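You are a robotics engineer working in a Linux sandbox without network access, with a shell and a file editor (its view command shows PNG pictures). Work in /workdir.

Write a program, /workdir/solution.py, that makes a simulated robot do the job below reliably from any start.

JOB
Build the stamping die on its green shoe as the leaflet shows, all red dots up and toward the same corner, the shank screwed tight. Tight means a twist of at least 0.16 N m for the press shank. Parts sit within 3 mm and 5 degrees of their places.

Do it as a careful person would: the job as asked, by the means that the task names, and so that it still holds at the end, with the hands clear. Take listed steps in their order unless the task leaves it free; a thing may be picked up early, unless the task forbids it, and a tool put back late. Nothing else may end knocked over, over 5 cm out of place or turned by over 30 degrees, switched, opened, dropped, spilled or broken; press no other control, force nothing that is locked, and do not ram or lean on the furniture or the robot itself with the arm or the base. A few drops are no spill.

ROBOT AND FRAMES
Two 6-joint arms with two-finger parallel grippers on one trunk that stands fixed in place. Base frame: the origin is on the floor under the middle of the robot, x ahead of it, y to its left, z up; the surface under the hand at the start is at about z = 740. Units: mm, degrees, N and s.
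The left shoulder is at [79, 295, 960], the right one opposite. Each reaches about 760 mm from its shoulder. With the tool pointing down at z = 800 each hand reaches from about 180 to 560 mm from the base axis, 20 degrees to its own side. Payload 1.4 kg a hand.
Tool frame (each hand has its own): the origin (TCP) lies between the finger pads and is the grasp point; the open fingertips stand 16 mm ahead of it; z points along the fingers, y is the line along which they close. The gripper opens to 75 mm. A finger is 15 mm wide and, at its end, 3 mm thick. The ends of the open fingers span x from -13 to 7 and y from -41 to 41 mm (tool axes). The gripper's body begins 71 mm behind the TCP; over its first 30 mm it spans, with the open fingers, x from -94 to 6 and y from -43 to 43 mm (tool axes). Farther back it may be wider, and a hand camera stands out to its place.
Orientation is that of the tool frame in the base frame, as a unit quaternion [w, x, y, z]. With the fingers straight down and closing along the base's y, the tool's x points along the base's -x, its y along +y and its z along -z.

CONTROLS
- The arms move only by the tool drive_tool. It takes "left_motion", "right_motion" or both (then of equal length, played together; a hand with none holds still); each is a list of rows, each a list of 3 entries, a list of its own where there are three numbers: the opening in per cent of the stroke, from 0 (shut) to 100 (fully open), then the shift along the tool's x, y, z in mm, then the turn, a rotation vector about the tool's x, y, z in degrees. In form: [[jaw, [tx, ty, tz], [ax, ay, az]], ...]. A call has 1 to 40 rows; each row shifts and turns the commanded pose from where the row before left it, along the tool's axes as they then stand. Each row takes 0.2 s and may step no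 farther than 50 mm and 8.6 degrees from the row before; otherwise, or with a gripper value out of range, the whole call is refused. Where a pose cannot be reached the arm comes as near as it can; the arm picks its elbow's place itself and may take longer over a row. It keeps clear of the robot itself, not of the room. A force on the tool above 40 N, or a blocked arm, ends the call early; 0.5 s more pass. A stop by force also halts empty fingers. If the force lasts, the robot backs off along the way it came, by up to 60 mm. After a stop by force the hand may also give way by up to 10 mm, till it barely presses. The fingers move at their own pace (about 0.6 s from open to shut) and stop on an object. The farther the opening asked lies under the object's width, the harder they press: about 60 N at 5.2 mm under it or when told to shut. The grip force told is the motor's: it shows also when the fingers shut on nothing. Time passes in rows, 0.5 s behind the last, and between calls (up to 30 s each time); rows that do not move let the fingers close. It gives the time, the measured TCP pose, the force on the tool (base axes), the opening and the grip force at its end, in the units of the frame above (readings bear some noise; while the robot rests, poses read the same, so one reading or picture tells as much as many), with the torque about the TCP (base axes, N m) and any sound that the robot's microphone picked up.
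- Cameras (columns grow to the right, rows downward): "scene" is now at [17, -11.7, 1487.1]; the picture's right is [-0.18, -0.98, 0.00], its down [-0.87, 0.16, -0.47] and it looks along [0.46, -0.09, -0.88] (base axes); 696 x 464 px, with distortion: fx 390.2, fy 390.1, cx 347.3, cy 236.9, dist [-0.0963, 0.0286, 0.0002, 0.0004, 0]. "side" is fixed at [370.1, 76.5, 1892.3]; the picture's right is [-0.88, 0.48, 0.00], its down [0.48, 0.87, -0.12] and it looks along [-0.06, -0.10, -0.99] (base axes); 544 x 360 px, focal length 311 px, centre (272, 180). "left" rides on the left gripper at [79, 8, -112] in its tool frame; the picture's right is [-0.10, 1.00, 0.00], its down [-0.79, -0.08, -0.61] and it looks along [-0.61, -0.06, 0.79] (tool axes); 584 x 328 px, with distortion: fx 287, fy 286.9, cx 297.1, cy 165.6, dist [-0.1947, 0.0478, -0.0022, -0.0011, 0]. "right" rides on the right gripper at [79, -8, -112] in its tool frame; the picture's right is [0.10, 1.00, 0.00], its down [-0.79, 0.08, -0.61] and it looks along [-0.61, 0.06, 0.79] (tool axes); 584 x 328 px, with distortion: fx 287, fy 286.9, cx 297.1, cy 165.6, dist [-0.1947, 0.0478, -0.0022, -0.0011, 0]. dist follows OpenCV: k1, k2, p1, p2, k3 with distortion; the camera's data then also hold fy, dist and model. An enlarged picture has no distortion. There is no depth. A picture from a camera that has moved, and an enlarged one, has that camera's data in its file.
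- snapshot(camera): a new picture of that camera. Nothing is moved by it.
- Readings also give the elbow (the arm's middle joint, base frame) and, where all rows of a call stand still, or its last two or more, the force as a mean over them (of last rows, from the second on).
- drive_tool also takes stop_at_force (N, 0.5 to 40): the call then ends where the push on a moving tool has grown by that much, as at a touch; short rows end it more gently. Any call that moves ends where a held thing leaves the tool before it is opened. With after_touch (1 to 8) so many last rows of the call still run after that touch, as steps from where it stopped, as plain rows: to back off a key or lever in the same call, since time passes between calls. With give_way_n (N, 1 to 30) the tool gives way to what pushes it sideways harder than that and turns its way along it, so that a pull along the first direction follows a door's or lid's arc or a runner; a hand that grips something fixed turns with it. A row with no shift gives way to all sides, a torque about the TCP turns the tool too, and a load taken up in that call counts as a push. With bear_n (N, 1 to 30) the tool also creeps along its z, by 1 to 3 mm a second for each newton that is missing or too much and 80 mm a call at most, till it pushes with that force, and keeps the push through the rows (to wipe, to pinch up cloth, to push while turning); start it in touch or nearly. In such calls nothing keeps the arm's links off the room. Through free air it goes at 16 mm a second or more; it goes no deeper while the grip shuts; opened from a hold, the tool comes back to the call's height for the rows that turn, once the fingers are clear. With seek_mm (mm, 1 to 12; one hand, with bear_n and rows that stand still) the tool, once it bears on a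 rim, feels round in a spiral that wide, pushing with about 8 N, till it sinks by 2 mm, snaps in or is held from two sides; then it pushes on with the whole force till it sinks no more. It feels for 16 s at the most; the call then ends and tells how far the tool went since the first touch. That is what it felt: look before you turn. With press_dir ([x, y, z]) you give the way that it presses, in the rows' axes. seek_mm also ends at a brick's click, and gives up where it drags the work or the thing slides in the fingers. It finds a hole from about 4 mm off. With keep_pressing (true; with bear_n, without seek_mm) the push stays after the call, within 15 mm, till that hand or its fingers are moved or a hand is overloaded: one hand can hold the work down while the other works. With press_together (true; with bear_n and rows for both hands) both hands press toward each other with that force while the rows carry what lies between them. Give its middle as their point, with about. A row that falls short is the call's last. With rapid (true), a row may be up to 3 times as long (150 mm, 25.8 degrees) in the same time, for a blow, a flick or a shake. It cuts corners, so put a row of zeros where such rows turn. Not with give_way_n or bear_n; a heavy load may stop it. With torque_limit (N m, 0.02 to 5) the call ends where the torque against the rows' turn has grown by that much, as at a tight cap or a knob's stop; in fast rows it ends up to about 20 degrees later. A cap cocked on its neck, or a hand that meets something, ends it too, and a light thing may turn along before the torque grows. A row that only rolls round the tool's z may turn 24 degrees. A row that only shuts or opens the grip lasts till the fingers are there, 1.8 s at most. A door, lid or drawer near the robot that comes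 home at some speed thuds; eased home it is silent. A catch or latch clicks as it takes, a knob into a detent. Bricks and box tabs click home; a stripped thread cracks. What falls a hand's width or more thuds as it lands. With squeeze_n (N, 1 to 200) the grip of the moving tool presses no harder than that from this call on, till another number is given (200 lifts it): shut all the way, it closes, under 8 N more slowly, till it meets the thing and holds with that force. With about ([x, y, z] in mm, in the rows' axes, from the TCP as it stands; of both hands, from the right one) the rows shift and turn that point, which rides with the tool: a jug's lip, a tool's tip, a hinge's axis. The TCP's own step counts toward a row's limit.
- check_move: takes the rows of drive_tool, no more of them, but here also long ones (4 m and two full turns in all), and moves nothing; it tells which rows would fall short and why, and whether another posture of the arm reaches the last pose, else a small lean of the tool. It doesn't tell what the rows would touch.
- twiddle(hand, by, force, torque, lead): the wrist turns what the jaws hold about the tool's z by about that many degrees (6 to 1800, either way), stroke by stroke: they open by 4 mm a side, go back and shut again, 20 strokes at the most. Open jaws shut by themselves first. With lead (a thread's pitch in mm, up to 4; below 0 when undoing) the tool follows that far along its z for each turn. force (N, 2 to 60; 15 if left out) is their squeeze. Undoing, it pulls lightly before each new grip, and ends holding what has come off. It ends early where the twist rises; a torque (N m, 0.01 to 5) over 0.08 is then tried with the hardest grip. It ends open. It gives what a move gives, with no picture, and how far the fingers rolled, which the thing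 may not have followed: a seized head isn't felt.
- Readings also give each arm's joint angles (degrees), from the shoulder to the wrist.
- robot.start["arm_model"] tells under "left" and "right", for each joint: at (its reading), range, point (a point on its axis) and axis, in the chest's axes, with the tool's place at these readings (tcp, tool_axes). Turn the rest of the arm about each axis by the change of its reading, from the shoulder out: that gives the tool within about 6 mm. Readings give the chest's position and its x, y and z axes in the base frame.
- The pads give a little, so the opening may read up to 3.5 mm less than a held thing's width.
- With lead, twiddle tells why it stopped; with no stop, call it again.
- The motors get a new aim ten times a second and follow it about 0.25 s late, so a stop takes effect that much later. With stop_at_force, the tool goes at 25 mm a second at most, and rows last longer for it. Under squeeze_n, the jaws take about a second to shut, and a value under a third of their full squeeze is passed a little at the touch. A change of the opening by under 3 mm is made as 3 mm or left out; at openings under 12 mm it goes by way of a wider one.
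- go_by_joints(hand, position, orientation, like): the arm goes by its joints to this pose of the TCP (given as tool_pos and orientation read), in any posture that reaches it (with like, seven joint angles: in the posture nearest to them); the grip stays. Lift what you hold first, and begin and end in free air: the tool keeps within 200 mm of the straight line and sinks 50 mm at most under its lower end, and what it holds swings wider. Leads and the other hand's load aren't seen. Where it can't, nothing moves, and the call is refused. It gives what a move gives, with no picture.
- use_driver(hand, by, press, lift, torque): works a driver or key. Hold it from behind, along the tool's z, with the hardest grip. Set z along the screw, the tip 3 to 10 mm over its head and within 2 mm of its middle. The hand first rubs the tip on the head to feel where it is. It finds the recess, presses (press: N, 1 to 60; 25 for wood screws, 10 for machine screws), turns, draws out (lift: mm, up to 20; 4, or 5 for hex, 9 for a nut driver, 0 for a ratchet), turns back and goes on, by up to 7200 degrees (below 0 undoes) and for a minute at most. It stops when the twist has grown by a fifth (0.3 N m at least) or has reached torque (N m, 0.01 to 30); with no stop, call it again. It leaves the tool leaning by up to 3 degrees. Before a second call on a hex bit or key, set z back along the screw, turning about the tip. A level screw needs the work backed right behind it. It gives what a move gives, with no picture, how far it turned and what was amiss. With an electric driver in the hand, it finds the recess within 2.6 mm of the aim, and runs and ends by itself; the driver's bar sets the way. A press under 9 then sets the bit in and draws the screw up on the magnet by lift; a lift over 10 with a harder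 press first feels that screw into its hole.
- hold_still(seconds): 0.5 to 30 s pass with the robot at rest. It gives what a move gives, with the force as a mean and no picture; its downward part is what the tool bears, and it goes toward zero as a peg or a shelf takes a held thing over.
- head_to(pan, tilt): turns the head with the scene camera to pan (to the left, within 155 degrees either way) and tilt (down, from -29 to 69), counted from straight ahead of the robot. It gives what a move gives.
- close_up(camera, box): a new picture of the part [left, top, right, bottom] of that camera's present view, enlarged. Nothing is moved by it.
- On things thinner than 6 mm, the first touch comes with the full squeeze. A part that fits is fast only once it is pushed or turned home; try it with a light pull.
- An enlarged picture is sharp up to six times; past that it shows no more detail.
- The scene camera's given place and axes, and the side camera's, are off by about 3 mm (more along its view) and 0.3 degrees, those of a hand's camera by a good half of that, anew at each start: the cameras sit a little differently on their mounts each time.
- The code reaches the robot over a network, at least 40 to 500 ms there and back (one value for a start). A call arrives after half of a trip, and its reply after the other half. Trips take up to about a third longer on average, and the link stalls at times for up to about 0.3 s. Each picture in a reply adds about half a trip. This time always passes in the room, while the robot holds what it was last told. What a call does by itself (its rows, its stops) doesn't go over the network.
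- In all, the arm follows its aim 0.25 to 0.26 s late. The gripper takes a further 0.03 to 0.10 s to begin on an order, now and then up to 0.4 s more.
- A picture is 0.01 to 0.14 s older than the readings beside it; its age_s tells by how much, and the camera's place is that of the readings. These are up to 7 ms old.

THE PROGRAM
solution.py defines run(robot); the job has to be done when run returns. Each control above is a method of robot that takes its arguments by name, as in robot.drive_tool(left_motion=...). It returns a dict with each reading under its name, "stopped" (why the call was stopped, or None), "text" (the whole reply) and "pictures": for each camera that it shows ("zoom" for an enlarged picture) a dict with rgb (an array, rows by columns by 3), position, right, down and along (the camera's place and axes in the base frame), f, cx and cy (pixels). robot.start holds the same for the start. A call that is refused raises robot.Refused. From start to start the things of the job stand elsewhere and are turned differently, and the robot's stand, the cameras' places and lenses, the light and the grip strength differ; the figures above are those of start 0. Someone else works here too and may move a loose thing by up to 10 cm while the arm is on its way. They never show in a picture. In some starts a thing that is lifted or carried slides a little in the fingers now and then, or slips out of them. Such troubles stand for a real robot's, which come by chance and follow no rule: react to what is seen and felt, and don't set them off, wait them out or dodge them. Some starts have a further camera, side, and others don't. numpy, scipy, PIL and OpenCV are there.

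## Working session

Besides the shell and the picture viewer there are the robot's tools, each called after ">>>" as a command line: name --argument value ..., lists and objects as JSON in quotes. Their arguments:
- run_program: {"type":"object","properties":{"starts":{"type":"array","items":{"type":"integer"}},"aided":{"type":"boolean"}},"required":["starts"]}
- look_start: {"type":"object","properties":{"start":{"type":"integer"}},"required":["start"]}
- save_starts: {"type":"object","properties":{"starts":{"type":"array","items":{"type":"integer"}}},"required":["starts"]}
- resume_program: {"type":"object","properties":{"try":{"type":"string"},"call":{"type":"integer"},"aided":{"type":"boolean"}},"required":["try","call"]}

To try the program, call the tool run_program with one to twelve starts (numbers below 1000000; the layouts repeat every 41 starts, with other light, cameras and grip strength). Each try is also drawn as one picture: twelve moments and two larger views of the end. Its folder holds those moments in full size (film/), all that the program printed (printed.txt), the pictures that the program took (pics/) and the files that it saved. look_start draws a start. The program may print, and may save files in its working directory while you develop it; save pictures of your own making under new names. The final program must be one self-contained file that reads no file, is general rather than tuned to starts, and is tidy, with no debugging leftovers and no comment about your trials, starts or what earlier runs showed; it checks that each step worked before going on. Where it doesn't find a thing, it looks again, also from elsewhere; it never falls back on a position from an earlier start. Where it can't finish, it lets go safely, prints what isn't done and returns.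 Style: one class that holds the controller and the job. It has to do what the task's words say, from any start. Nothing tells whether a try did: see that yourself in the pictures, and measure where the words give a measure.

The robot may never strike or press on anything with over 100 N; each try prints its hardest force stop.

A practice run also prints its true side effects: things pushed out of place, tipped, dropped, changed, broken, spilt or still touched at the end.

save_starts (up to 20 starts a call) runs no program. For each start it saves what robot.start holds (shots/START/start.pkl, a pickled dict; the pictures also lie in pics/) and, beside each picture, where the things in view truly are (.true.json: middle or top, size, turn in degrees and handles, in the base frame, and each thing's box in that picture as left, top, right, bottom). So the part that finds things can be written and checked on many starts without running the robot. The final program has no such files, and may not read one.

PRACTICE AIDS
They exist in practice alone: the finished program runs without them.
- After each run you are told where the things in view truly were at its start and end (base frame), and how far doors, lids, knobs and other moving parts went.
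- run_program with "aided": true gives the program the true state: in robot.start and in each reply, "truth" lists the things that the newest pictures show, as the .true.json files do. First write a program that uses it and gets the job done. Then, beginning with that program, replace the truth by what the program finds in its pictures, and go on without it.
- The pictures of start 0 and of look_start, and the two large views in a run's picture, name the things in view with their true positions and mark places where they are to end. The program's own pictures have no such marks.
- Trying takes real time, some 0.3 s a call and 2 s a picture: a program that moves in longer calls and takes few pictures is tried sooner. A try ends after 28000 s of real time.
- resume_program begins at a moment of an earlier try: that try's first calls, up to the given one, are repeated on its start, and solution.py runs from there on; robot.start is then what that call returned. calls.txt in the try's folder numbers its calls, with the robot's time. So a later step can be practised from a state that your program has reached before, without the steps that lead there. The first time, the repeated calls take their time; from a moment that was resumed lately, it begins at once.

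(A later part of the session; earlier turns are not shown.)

View /workdir/v/a.png

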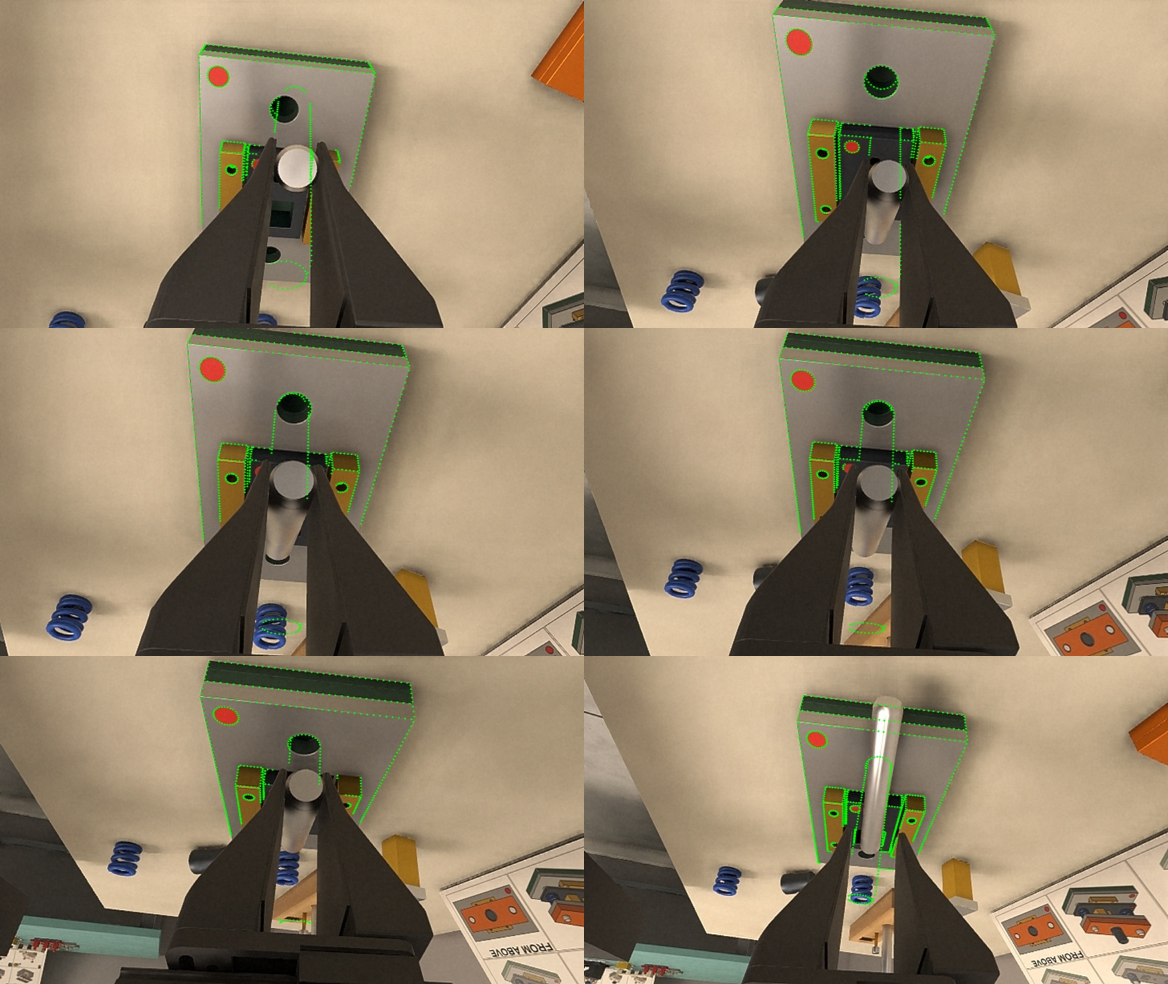

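```bash
cd /workdir && wc -l src/*.py devb.py solution.py && cat solution.py devb.py build.py lg.py
```

```text
   72 src/a_geometry.py
  248 src/b_shapes.py
  306 src/c_sight.py
  108 src/d_arm.py
   82 src/e_hand.py
  668 src/f_builder.py
   60 devb.py
   10 solution.py
 1554 total
import sys
sys.path.insert(0,'/workdir')
from devb import *
def run(robot):
    b=Dev(robot)
    try:
        b.build(); b.bring('shank',b.find('rest')[0],pose((0,0,3)),7); b.mark('screw')
    except Setback as e: b.note('SETBACK',e); print('SETBACK',e)
    except Exception: b.note(traceback.format_exc()); print('EXC')
    b.note('real',time.time()-b.t0)
import sys,time,traceback
sys.path.insert(0,'/workdir')
import sol
from sol import *
import pickle
np.set_printoptions(precision=2,suppress=True,linewidth=170)
KIND={'die shoe':'shoe','die insert':'insert','strip guide':'guide','guide pillar':'pillar','stripper plate':'stripper','die spring':'spring','punch plate':'punch plate','round punch':'round punch','square punch':'square punch','top plate':'top plate','press shank':'shank','shank rest':'rest','tool block':'block','leaflet':'leaflet'}
def true_pose(t):
    R=rot(Z*t['yaw']*DEG)
    if t['name']=='press shank' and t['tilt']>45: return pose(t['centre'],R@rot(X*-t['tilt']*DEG))@pose((0,0,-23.5))
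    return pose([*t['centre'][:2],t['foot_top_z'][0]],R)
def draw(view,bodies,scale=1.5):
    im=cv2.resize(view.rgb,None,fx=scale,fy=scale,interpolation=cv2.INTER_CUBIC)
    seen=view.visible_edges(bodies)
    if sum(map(len,seen.values())):
      for p in view.samples(seen,[])[0]: cv2.circle(im,tuple(np.round((p*scale+(scale-1)/2)*16).astype(int)),12,(0,255,0),-1,cv2.LINE_AA,4)
    return im
def f6(e): return '['+' '.join(f'{v:.2f}' for v in e[:3])+' | '+' '.join(f'{v/DEG:.2f}' for v in e[3:])+']'
class Proxy:
    def __init__(s,robot,n=0): s.r=robot; s.calls=n; s.start=robot.start; s.Refused=robot.Refused
    def __getattr__(s,k):
        f=getattr(s.r,k)
        def g(**kw): s.calls+=1; return f(**kw)
        return g
class Dev(DieBuilder):
    def __init__(s,robot,resume=None):
        if resume:
            s.__dict__.update(pickle.load(open('/workdir/runs/'+resume,'rb'))); s.robot=Proxy(robot,s.calls)
            for t in s.things+s.missing: t.shape=SHAPES[t.kind]
        else: s.n=0; super().__init__(Proxy(robot))
        s.log=open('log.txt','w'); s.t0=time.time()
    def state(s): return {k:v for k,v in s.__dict__.items() if k not in('robot','log','view')}
    def mark(s,name):
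        s.calls=s.robot.calls; pickle.dump(s.state(),open(f'state{s.calls}.pkl','wb')); s.note('MARK',name,s.calls)
    def note(s,*w):
        print(f"{s.reply['t']:6.1f}",*[f6(x) if isinstance(x,np.ndarray) and x.shape==(6,) else f'{x:.2f}' if isinstance(x,float) else x for x in w],file=s.log,flush=True)
    def drive(s,arm,rows,**o):
        aim=arm.aim; h=arm.name
        try: return super().drive(arm,rows,**o)
        finally:
            r=s.reply
            s.note('   .',h[0],len(rows),'miss',offset(arm.placed(aim),arm.tool.T),'F',r[h+'_wrist_force'],'Tz',r[h+'_wrist_torque'][2],'gap',r[h+'_finger_gap'],r[h+'_gripper_force'],r['stopped'] or '',*(l for l in r['text'].split('\n') if 'sound' in l or 'hear' in l or 'out of reach' in l))
    def look(s,arm,subject,focus=None):
        anchor=subject.parent or subject
        T0=arm.tool.T; A0=anchor.T; H0=arm.held.seat if arm.held else None
        before=pickle.dumps((s.things,s.arms,arm,subject,focus))
        ok=super().look(arm,subject,focus); s.n+=1; v=s.view
        pickle.dump((before,dict(rgb=v.rgb,f=v.f,cx=v.centre[0],cy=v.centre[1])),open(f'look{s.n:03d}.pkl','wb'))
        s.note('  look',s.n,subject.kind,np.array(s.scores),'f',round(s.view.f),'rel',offset(inv(A0)@T0,inv(anchor.T)@arm.tool.T),*(('held',offset(H0,arm.held.T)) if arm.held else ()))
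        cv2.imwrite(f'look{s.n:03d}.jpg',draw(s.view,[b for b in s.things if b.rides_on(anchor) or b is arm.held])[...,::-1])
        return ok
    def bring(s,kind,*a):
        s.mark(kind); return super().bring(kind,*a)
    def truth_survey(s):
        seen={}
        for t in s.robot.start['truth']+s.robot.snapshot(camera='scene')['truth']: seen[(t['name'],tuple(t['centre']))]=t
        s.things=[Frame(true_pose(t),cov=ON_TABLE,kind=KIND[t['name']]) for t in seen.values() if t['name']!='leaflet']
        s.table=ConvexHull(np.vstack([t.corners()[:,:2] for t in s.things])).equations
        for t in s.find('pillar')+s.find('round punch'):
            t.parent=s.find('block')[0]; t.T=t.seat=inv(t.parent.T)@t.T; t.cov=spread((1,1,.1),(.5,.5,1))
import glob
src=''.join(open(f).read() for f in sorted(glob.glob('/workdir/src/*.py')))
open('/workdir/sol.py','w').write(src)
print(len(src.splitlines()),'lines')
import sys,re
L=open(sys.argv[1]+'/log.txt').read().split('\n')
if len(sys.argv)>2:
    a,b=float(sys.argv[2]),float(sys.argv[3])
    for l in L:
        try: t=float(l.split()[0])
        except: print(l); continue
        if a<=t<=b: print(re.sub(r' +',' ',re.sub(r'(\.\d)\d',r'\1',l))[:int(sys.argv[4]) if len(sys.argv)>4 else 170])
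else:
    out=''
    for l in L:
        if ' error ' in l:
            v=[float(x) for x in re.findall(r'-?[\d.]+',l)[1:]]
            out+=f" ({(v[0]**2+v[1]**2)**.5:.1f},{(v[3]**2+v[4]**2+v[5]**2)**.5:.1f}d,z{v[2]:.1f})"
        elif '   . ' in l:
            if ' r 32 ' in l: out+=' W'
        elif ' look ' in l or 'mount' in l: pass
        else: out+='\n'+l[:200]
    print(out)
```

```bash
cd /workdir && cat src/a_geometry.py src/b_shapes.py src/e_hand.py
```

```text
"""Builds the stamping die on its shoe.

The head camera finds the parts.  Each is then picked up and set in its seat under the hand's own
camera, which measures the held part and the die in one picture by fitting their edges.
Units: mm, N, s; angles in radians unless a name or a call says degrees.  Poses are 4x4 matrices.
"""
import functools
import itertools
from types import SimpleNamespace

import cv2
import numpy as np
from scipy.linalg import block_diag
from scipy.spatial import ConvexHull
from scipy.spatial.transform import Rotation

DEG = np.pi / 180
TABLE = 740.0
X, Y, Z = np.eye(3)


# ---------------------------------------------------------------------------------- poses

def rot(vector):
    return cv2.Rodrigues(np.asarray(vector, float))[0]


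def rotvec(R):
    return Rotation.from_matrix(R).as_rotvec()


def pose(p=(0, 0, 0), R=np.eye(3)):
    T = np.eye(4)
    T[:3, :3], T[:3, 3] = R, p
    return T


def turn(axis, angle, about=(0, 0, 0)):
    R = rot(np.multiply(axis, angle))
    return pose(about - R @ about, R)


def inv(T):
    return np.linalg.inv(T)


def apply(T, points):
    return np.asarray(points) @ np.swapaxes(T[..., :3, :3], -1, -2) + (T[:3, 3] if T.ndim == 2 else T[:, None, :3, 3])


def offset(A, B):
    """The shift and the turn that lead from pose A to pose B, in their parent's axes."""
    return np.r_[B[:3, 3] - A[:3, 3], rotvec(B[:3, :3] @ A[:3, :3].T)]


def moved(T, step):
    return pose(T[:3, 3] + step[:3], rot(step[3:]) @ T[:3, :3])


def raised(T, height):
    return pose((0, 0, height)) @ T


def norm(v):
    return float(np.linalg.norm(v))


def spread(shift, degrees):
    """The covariance of a pose, from its standard deviations along and about the three axes."""
    return np.diag(np.r_[np.broadcast_to(shift, 3), np.broadcast_to(degrees, 3) * DEG] ** 2 + 1e-10)


# --------------------------------------------------------------------------------- shapes

def rect(length, width, x=0, y=0):
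    return 4, x, y, length / 2, width / 2


def disc(diameter, x=0, y=0):
    return 16, x, y, diameter / 2, diameter / 2


class Shape:
    """A body as the cameras and the planner know it: edge samples, convex solids, coloured spots."""

    def __init__(self, spacing=2.0):
        self.spacing = spacing
        self.edges = np.zeros((0, 7))       # point, tangent, radius of the tube whose outline is seen
        self.solids = []                    # half-spaces of a solid and of the holes through it
        self.boxes = []                     # middle, half sizes, whether it is round
        self.spots = []                     # point on the surface, its colour
        self.low, self.high = np.full(3, np.inf), np.full(3, -np.inf)

    def line(self, a, b, radii=(0, 0)):
        a, b = np.array(a, float), np.array(b, float)
        n = max(2, round(norm(b - a) / self.spacing))
        s = (np.arange(n)[:, None] + 0.5) / n
        rows = np.c_[a + s * (b - a), np.tile((b - a) / norm(b - a), (n, 1)), radii[0] + s * (radii[1] - radii[0])]
        self.edges = np.vstack([self.edges, rows])
        return self

    def outline(self, figure, z, tube=0):
        sides, x, y, a, b = figure
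        if sides == 4:
            corners = [(x - a, y - b, z), (x + a, y - b, z), (x + a, y + b, z), (x - a, y + b, z)]
            for i in range(4):
                self.line(corners[i - 1], corners[i])
        else:
            n = 16 if a < 5 else 28 if a < 10 else 40
            c, s = np.cos(np.arange(n) * 2 * np.pi / n), np.sin(np.arange(n) * 2 * np.pi / n)
            self.edges = np.vstack([self.edges, np.c_[x + a * c, y + a * s, z + 0 * c, -s, c, 0 * c, tube + 0 * c]])
        return self

    @staticmethod
    def half_spaces(figure, z0, z1, grow, slope=0):
        sides, x, y, a, b = figure
        k = np.arange(sides)
        c, s = np.cos(k * 2 * np.pi / sides), np.sin(k * 2 * np.pi / sides)
        reach = np.where(k % 2, b, a) * (np.cos(np.pi / sides) if sides > 4 and grow < 0 else 1) + grow
        walls = np.c_[c, s, slope + 0 * c, reach + c * x + s * y + slope * z0]
        return np.vstack([walls, [0, 0, 1, z1 + grow], [0, 0, -1, grow - z0]])

    def solid(self, figure, z0, z1, holes=(), slope=0):
        sides, x, y, a, b = figure
        self.solids.append((self.half_spaces(figure, z0, z1, -0.15, slope),
                            [self.half_spaces(hole, z0, z1, 0.15) for hole in holes]))
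        self.boxes.append((np.array([x, y, (z0 + z1) / 2]), np.array([a, b, (z1 - z0) / 2]), sides > 4))
        return self.cover([(x - a, y - b, z0), (x + a, y + b, z1)])

    def cover(self, points):
        self.low, self.high = np.min([self.low, *points], 0), np.max([self.high, *points], 0)
        self.middle, self.sizes = (self.low + self.high) / 2, self.high - self.low
        return self

    def prism(self, figure, z0, z1, holes=(), top=None, rims=(True, True)):
        """An upright box or cylinder with holes through it; with `top`, a cone that ends in this diameter."""
        sides, x, y, a, _ = figure
        upper = figure if top is None else disc(top, x, y)
        for rim, z, shown in zip((figure, upper), (z0, z1), rims):
            if shown:
                self.outline(rim, z)
        for hole in holes:
            self.outline(hole, z0).outline(hole, z1)
        for n, cx, cy, dx, dy in (figure, *holes):
            if n == 4:
                for i, j in itertools.product((-1, 1), repeat=2):
                    self.line((cx + i * dx, cy + j * dy, z0), (cx + i * dx, cy + j * dy, z1))
        if sides > 4:
            for side in (-1, 1):
                self.line((x, y, z0), (x, y, z1), (side * a, side * upper[3]))
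        return self.solid(figure, z0, z1, holes, (a - upper[3]) / (z1 - z0))

    def hull(self, points):
        planes = np.unique(ConvexHull(points).equations.round(5), axis=0)
        self.solids.append((planes * [1, 1, 1, -1], []))
        return self.cover(points)

    def paint(self, colour, xs, ys, zs):
        self.spots += [(np.array(p, float), colour) for p in itertools.product(xs, ys, zs)]
        return self

    def dot(self, diameter, x, y, z):
        return self.outline(disc(diameter, x, y), z).paint("red", (x - 1, x + 1), (y - 1, y + 1), (z,))

    def contour(self, eye):
        """The points and tangents of the edges, with the outlines of round faces as seen from `eye`."""
        points, tangents, radii = self.edges[:, :3], self.edges[:, 3:6], self.edges[:, 6:]
        side = np.cross(tangents, eye - points)
        distance = np.linalg.norm(side, axis=1, keepdims=True) + 1e-9
        side /= distance
        k = np.minimum(np.abs(radii) / distance, 1)
        return points + radii * side * np.sqrt(1 - k * k) + np.abs(radii) * k * np.cross(side, tangents), tangents

    def hides(self, eye, points):
        """Which of the points this body hides from `eye`."""
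        def span(planes, index):
            rate = (eye - points[index]) @ planes[:, :3].T
            t = (planes[:, 3] - points[index] @ planes[:, :3].T) / np.where(np.abs(rate) < 1e-9, 1e-9, rate)
            return np.where(rate <= -1e-9, t, 0).max(1), np.where(rate > -1e-9, t, 1).min(1)

        hidden = np.zeros(len(points), bool)
        rays, way = points - eye, self.middle - eye
        near = (rays @ way) ** 2 > (rays * rays).sum(1) * (way @ way - self.sizes @ self.sizes / 4)
        for planes, holes in self.solids if near.any() else ():
            index = np.flatnonzero(near & ~hidden)
            enter, leave = span(planes, index)
            keep = enter < leave
            for hole in holes:
                index, enter, leave = index[keep], enter[keep], leave[keep]
                a, b = span(hole, index)
                keep = (a > enter + 1e-9) | (b < leave - 1e-9)
            hidden[index[keep]] = True
        return hidden

    def distance(self, points):
        """The signed distance of points from the body, its holes taken as filled."""
        nearest = np.full(points.shape[:-1], np.inf)
        for middle, half, is_round in self.boxes:
            d = np.abs(points - middle)
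            if is_round:
                d = np.stack([np.hypot(d[..., 0], d[..., 1]) - half[0], d[..., 2] - half[2]], -1)
            else:
                d = d - half
            nearest = np.minimum(nearest, np.linalg.norm(np.maximum(d, 0), axis=-1) + np.minimum(d.max(-1), 0))
        return nearest

    def resting(self, tilt):
        """Its pose on the table, over the origin, when it is turned by this rotation vector in degrees."""
        T = pose(R=rot(np.multiply(tilt, DEG))) @ pose(-self.middle)
        tangents = self.edges[:, 3:6] @ T[:3, :3].T
        lowest = apply(T, self.edges[:, :3])[:, 2] - np.abs(self.edges[:, 6]) * np.hypot(*tangents.T[:2])
        return raised(T, TABLE - lowest.min())


PILLAR_HOLES = [disc(16.6, -58), disc(16.6, 58)]
PUNCH_HOLES = [disc(6.5, -16), rect(22.2, 25.2, 12)]


def shoe_shape():
    shape = Shape(3).prism(rect(170, 100), 14, 24, [rect(65.6, 41.6), disc(17, -58), disc(17, 58)])
    shape.prism(rect(170, 100), 0, 14, rims=(True, False)).dot(12, -74, -39.5, 24)
    for x, y in itertools.product((-22, 22), (-29, 29)):
        shape.prism(disc(5, x, y), 24, 30.5, rims=(False, False))
        shape.prism(disc(5, x, y), 30.5, 33, top=2.6, rims=(False, True))
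    return shape.paint("green", (-20, 0, 20), (-8, 8), (14,)).paint("grey", (-45, 0, 45, 75), (-42, 42), (24,))


def plate_shape(height, colour, holes):
    shape = Shape(3).prism(rect(152, 56), 0, height, PILLAR_HOLES + holes)
    return shape.paint(colour, (-50, -30, -10, 10, 30, 50), (-20, 20), (0, height))


def spring_shape():
    shape = Shape().solid(disc(27), 1, 31, [disc(19.5)])
    for side in (-1, 1):
        shape.outline(disc(23.2), 29.4, side * 2.6).outline(disc(23.2), 2.6, side * 2.6)
        shape.line((0, 0, 6), (0, 0, 26), (side * 14, side * 14))
    for angle in np.arange(8) * 45 * DEG:
        shape.paint("blue", (11.6 * np.cos(angle),), (11.6 * np.sin(angle),), (0, 32))
    return shape


def leaflet_shape():
    shape = Shape(10).outline(rect(297, 420), 0).solid(rect(297, 420), -4, 0)
    return shape.paint("paper", (-144, 144), (-180, -90, 0, 90, 180), (0,)).paint("paper", (120,), (-190, -120, -50), (0,))


SHAPES = {
    "shoe": shoe_shape(),
    "insert": Shape().prism(rect(64, 40), 0, 20, PUNCH_HOLES).dot(8, -25, -13.2, 20)
                     .paint("dark", (-8, -3, 28), (-16, 16), (0, 20)).paint("dark", (-26,), (4, 14), (0, 20)),
    "guide": Shape().prism(rect(68, 14), 0, 14, [disc(6.5, -22), disc(6.5, 22)])
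                    .paint("gold", (-30, -13, 0, 13, 30), (-3, 3), (0, 14))
                    .paint("gold", (-25, -8, 8, 25), (-7, 7), (7,)),
    "pillar": Shape().prism(disc(13), 0, 4.7, top=16, rims=(True, False))
                     .prism(disc(16), 4.7, 107.3, rims=(False, False))
                     .prism(disc(16), 107.3, 112, top=13, rims=(False, True))
                     .paint("steel", (-5.7, 5.7), (-5.7, 5.7), (30, 56, 82)),
    "stripper": plate_shape(8, "dark", PUNCH_HOLES).dot(8, -68, -20, 8),
    "spring": spring_shape(),
    "punch plate": plate_shape(12, "grey", PUNCH_HOLES).dot(8, -68, -20, 12),
    "round punch": Shape(1.5).prism(disc(5.5), 0, 49, rims=(True, False))
                             .prism(disc(13), 49, 58, rims=(True, False))
                             .prism(disc(13), 58, 59, top=11.6, rims=(False, True))
                             .paint("gold", (-2, 2), (-2, 2), (10, 25, 40)),
    "square punch": Shape().prism(rect(21, 24), 0, 49, rims=(True, False))
                           .prism(rect(27, 30), 49, 58.3, rims=(True, False))
                           .prism(rect(26.2, 29.2), 58.3, 59, rims=(False, True))
                           .paint("gold", (-10.5, 10.5), (-6, 6), (10, 22, 34))
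                           .paint("gold", (-5, 5), (-12, 12), (10, 22, 34)),
    "top plate": plate_shape(18, "orange", [disc(10)]),
    "shank": Shape(1.5).prism(disc(7.6), 0, 2, top=9.8, rims=(True, False))
                       .prism(disc(9.8), 2, 6.8, rims=(False, True))
                       .prism(disc(28), 7, 19.5, rims=(True, False)).prism(disc(25), 19.5, 45, rims=(False, False))
                       .prism(disc(25), 45, 47, top=21)
                       .paint("black", (-8.9, 8.9), (-8.9, 8.9), (24, 32, 40)).paint("black", (-5, 5), (0,), (47,))
                       .paint("black", (-10, 10), (-10, 10), (13,)),
    "rest": Shape().prism(disc(40), 0, 10, [disc(11.8)]).paint("black", (-10, 10), (-10, 0, 10), (10,)),
    "block": Shape(4).prism(rect(210, 56), 0, 30, [disc(18, -75), disc(18, -25), disc(7.8, 25), rect(23.7, 26.6, 75)])
                     .paint("wood", (-95, -50, 0, 50, 97), (-20, 20), (30,)),
    "leaflet": leaflet_shape(),
    "mount": Shape().solid(rect(400, 826, -42), 865, 895),
}
KEEP_OUT = Shape().solid(rect(400, 856, -33), 700, 912)     # where the robot lets no hand go, by its readings


# The ways in which a thing can rest on the table, the usual one first: rotation vectors in degrees.
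UPRIGHT, UPSIDE_DOWN = 0 * X, 180 * X
WAYS = {
    "leaflet": [-60 * Y],
    "block": [UPRIGHT],
    "shoe": [UPRIGHT],
    "top plate": [UPRIGHT],
    "punch plate": [UPRIGHT, UPSIDE_DOWN],
    "stripper": [UPRIGHT, UPSIDE_DOWN],
    "insert": [UPRIGHT, UPSIDE_DOWN, 90 * X, -90 * X],
    "square punch": [UPRIGHT, 86.5 * X, 86.5 * Y, UPSIDE_DOWN],
    "guide": [UPRIGHT, 90 * X],
    "spring": [UPRIGHT, 90 * X],
    "rest": [UPRIGHT],
    "shank": [92.8 * X, UPSIDE_DOWN],
    "pillar": [90 * X, UPRIGHT],
    "round punch": [85.6 * X, UPSIDE_DOWN],
}
# Logarithms of brightness, red over green and green over blue, against the table's; and their spreads.
COLOURS = {
    "table": ((-0.1, 0, 0), (0.4, 0.035, 0.04)),
    "shade": ((-0.25, 0.01, 0.01), (0.5, 0.06, 0.07)),
    "paper": ((0.1, -0.03, -0.07), (0.3, 0.045, 0.06)),
    "grey": ((-0.2, -0.04, -0.1), (0.4, 0.04, 0.045)),
    "steel": ((-0.45, 0.03, 0.02), (0.3, 0.1, 0.15)),
    "dark": ((-1.05, -0.08, -0.15), (0.4, 0.09, 0.1)),
    "black": ((-1.0, -0.03, -0.07), (0.5, 0.09, 0.13)),
    "wood": ((-0.3, 0.18, 0.27), (0.4, 0.08, 0.11)),
    "gold": ((-0.55, 0.21, 0.8), (0.5, 0.13, 0.35)),
    "orange": ((-0.85, 0.6, 1.1), (0.5, 0.2, 0.4)),
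    "red": ((-0.7, 1.1, 0), (0.6, 0.5, 0.25)),
    "green": ((-0.8, -0.38, 0.06), (0.5, 0.16, 0.14)),
    "blue": ((-0.65, -0.42, -0.7), (0.6, 0.25, 0.3)),
}

# ----------------------------------------------------------------------------------- hand

# A finger's cross-sections: z, least x, greatest x, thickness.
FINGER = np.array([(16, -5, 7, 3), (-12, -26, 7.4, 7), (-55, -54, 7.4, 24), (-62, -58, 7.4, 24)])
LENS = np.array([79.0, 0.0, -112.0])


def finger_sections(heights):
    return np.c_[heights, np.transpose([np.interp(-heights, -FINGER[:, 0], column) for column in FINGER.T[1:]])]


def hand_shape(gap):
    """The gripper as its camera sees it."""
    shape = Shape().hull(list(itertools.product((-94, 8), (-65, 65), (-62, -100))))
    for side in (-1, 1):
        for pair in (FINGER[:2], FINGER[1:]):
            shape.hull([(x, side * (gap / 2 + y), z + 0.5) for z, least, most, thick in pair
                        for x in (least - 1, most + 0.5) for y in (-0.7, thick + 1)])
        for a, b in (((5, 0, 15.3), (-2.5, 0, 15.3)), ((-7.2, 0, 13), (-21.4, 0, -5)), ((-21.4, 0, -5), (-40.2, 0, -35)),
                     ((7.4, 2.27, 12), (7.4, 5.84, -8)), ((7.4, 7.1, -14), (7.4, 21.7, -49))):
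            shape.line(*[(x, side * (gap / 2 + y), z) for x, y, z in (a, b)])
    return shape


@functools.lru_cache(None)
def hand_balls(*gaps):
    """Balls (x, y, z, radius) that cover the gripper, its camera and the wrist at these openings."""
    balls = []
    for z, least, most, thick in finger_sections(np.array([16, 13, 9, 4, -2, -9, -18, -28, -40, -52.0])):
        xs = np.linspace(least, most, 3 + (z < 10) + (z < -10))
        for y in (min(gaps) / 2, max(gaps) / 2 + thick):
            balls += [(x, side * y, z, min(3, (16 - z) / 12)) for x in xs for side in (-1, 1)]
    balls += [(x, y, -67, 8) for x in np.linspace(-88, 2, 8) for y in np.linspace(-58, 58, 10)]
    balls += [(x, y, -88, 18) for x in np.linspace(-80, -8, 4) for y in np.linspace(-45, 45, 5)]
    balls += [(86, 0, -121, 27), (55, 0, -125, 17), (28, 0, -125, 17)]
    balls += [(-44, 0, z, 44) for z in (-115, -140, -166, -195)]
    return np.array(balls)


# Per kind: the ways to close on it (axis, width, heights of the grip), and the turns that leave it the same.
HALF_TURN = [np.eye(4), turn(Z, np.pi)]
ANY_TURN = [turn(Z, k * 15 * DEG) for k in range(24)]
HOLDS = {
    "insert": ([(Y, 40, (12, 15, 17)), (X, 64, (12, 15, 17))], [np.eye(4)]),
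    "guide": ([(X, 68, (7, 9)), (Y, 14, (7, 9))], HALF_TURN),
    "pillar": ([(Y, 16, (75, 92))], ANY_TURN),
    "stripper": ([(Y, 56, (4.5, 6, 7.5))], [np.eye(4)]),
    "spring": ([(Y, 28, (16, 21))], ANY_TURN),
    "punch plate": ([(Y, 56, (5, 7, 9))], [np.eye(4)]),
    "round punch": ([(Y, 13, (55, 56.5))], ANY_TURN),
    "square punch": ([(Y, 30, (55, 56.5)), (X, 27, (55, 56.5))], HALF_TURN),
    "top plate": ([(Y, 56, (8, 11))], HALF_TURN),
    "shank": ([(Y, 25, (33, 38))], ANY_TURN),
}


def opening(width, margin):
    return min(75.0, width + 2 * margin)


@functools.lru_cache(None)
def grips(kind):
    """The grips on a part: poses of the tool in the part's frame, widths, costs for a poor hold, and whether
    the part's foot is out of the camera's sight."""
    shape, found = SHAPES[kind], []
    pad = np.array(list(itertools.product(np.arange(-6, 7, 1.5), (0,), np.arange(-12, 16, 1.5))))
    ways, symmetries = HOLDS[kind]
    signs = (1,) if len(symmetries) > 1 else (1, -1)
    for (axis, width, heights), sign in itertools.product(ways, signs):
        balls = hand_balls(opening(width, 6))
        for height, angle, depth in itertools.product(heights, np.arange(-135, 136, 7.5), (2, 8, 13)):
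            along = rot(axis * angle * DEG) @ -Z
            G = pose(height * Z - depth * along, np.c_[np.cross(sign * axis, along), sign * axis, along])
            touching = np.mean(shape.distance(apply(G, pad + Y * (width / 2 - 1.2))) < 0)
            room = shape.distance(apply(G, balls[:, :3])) - balls[:, 3]
            if touching > 0.1 and room.min() > 1.5:
                foot = apply(inv(G), np.zeros(3)) - LENS
                unseen = np.arctan2(-foot[0], foot[2]) < 12 * DEG
                found.append((G, width, 0.15 / touching, unseen))
    return [np.array(column) for column in zip(*found)]
```

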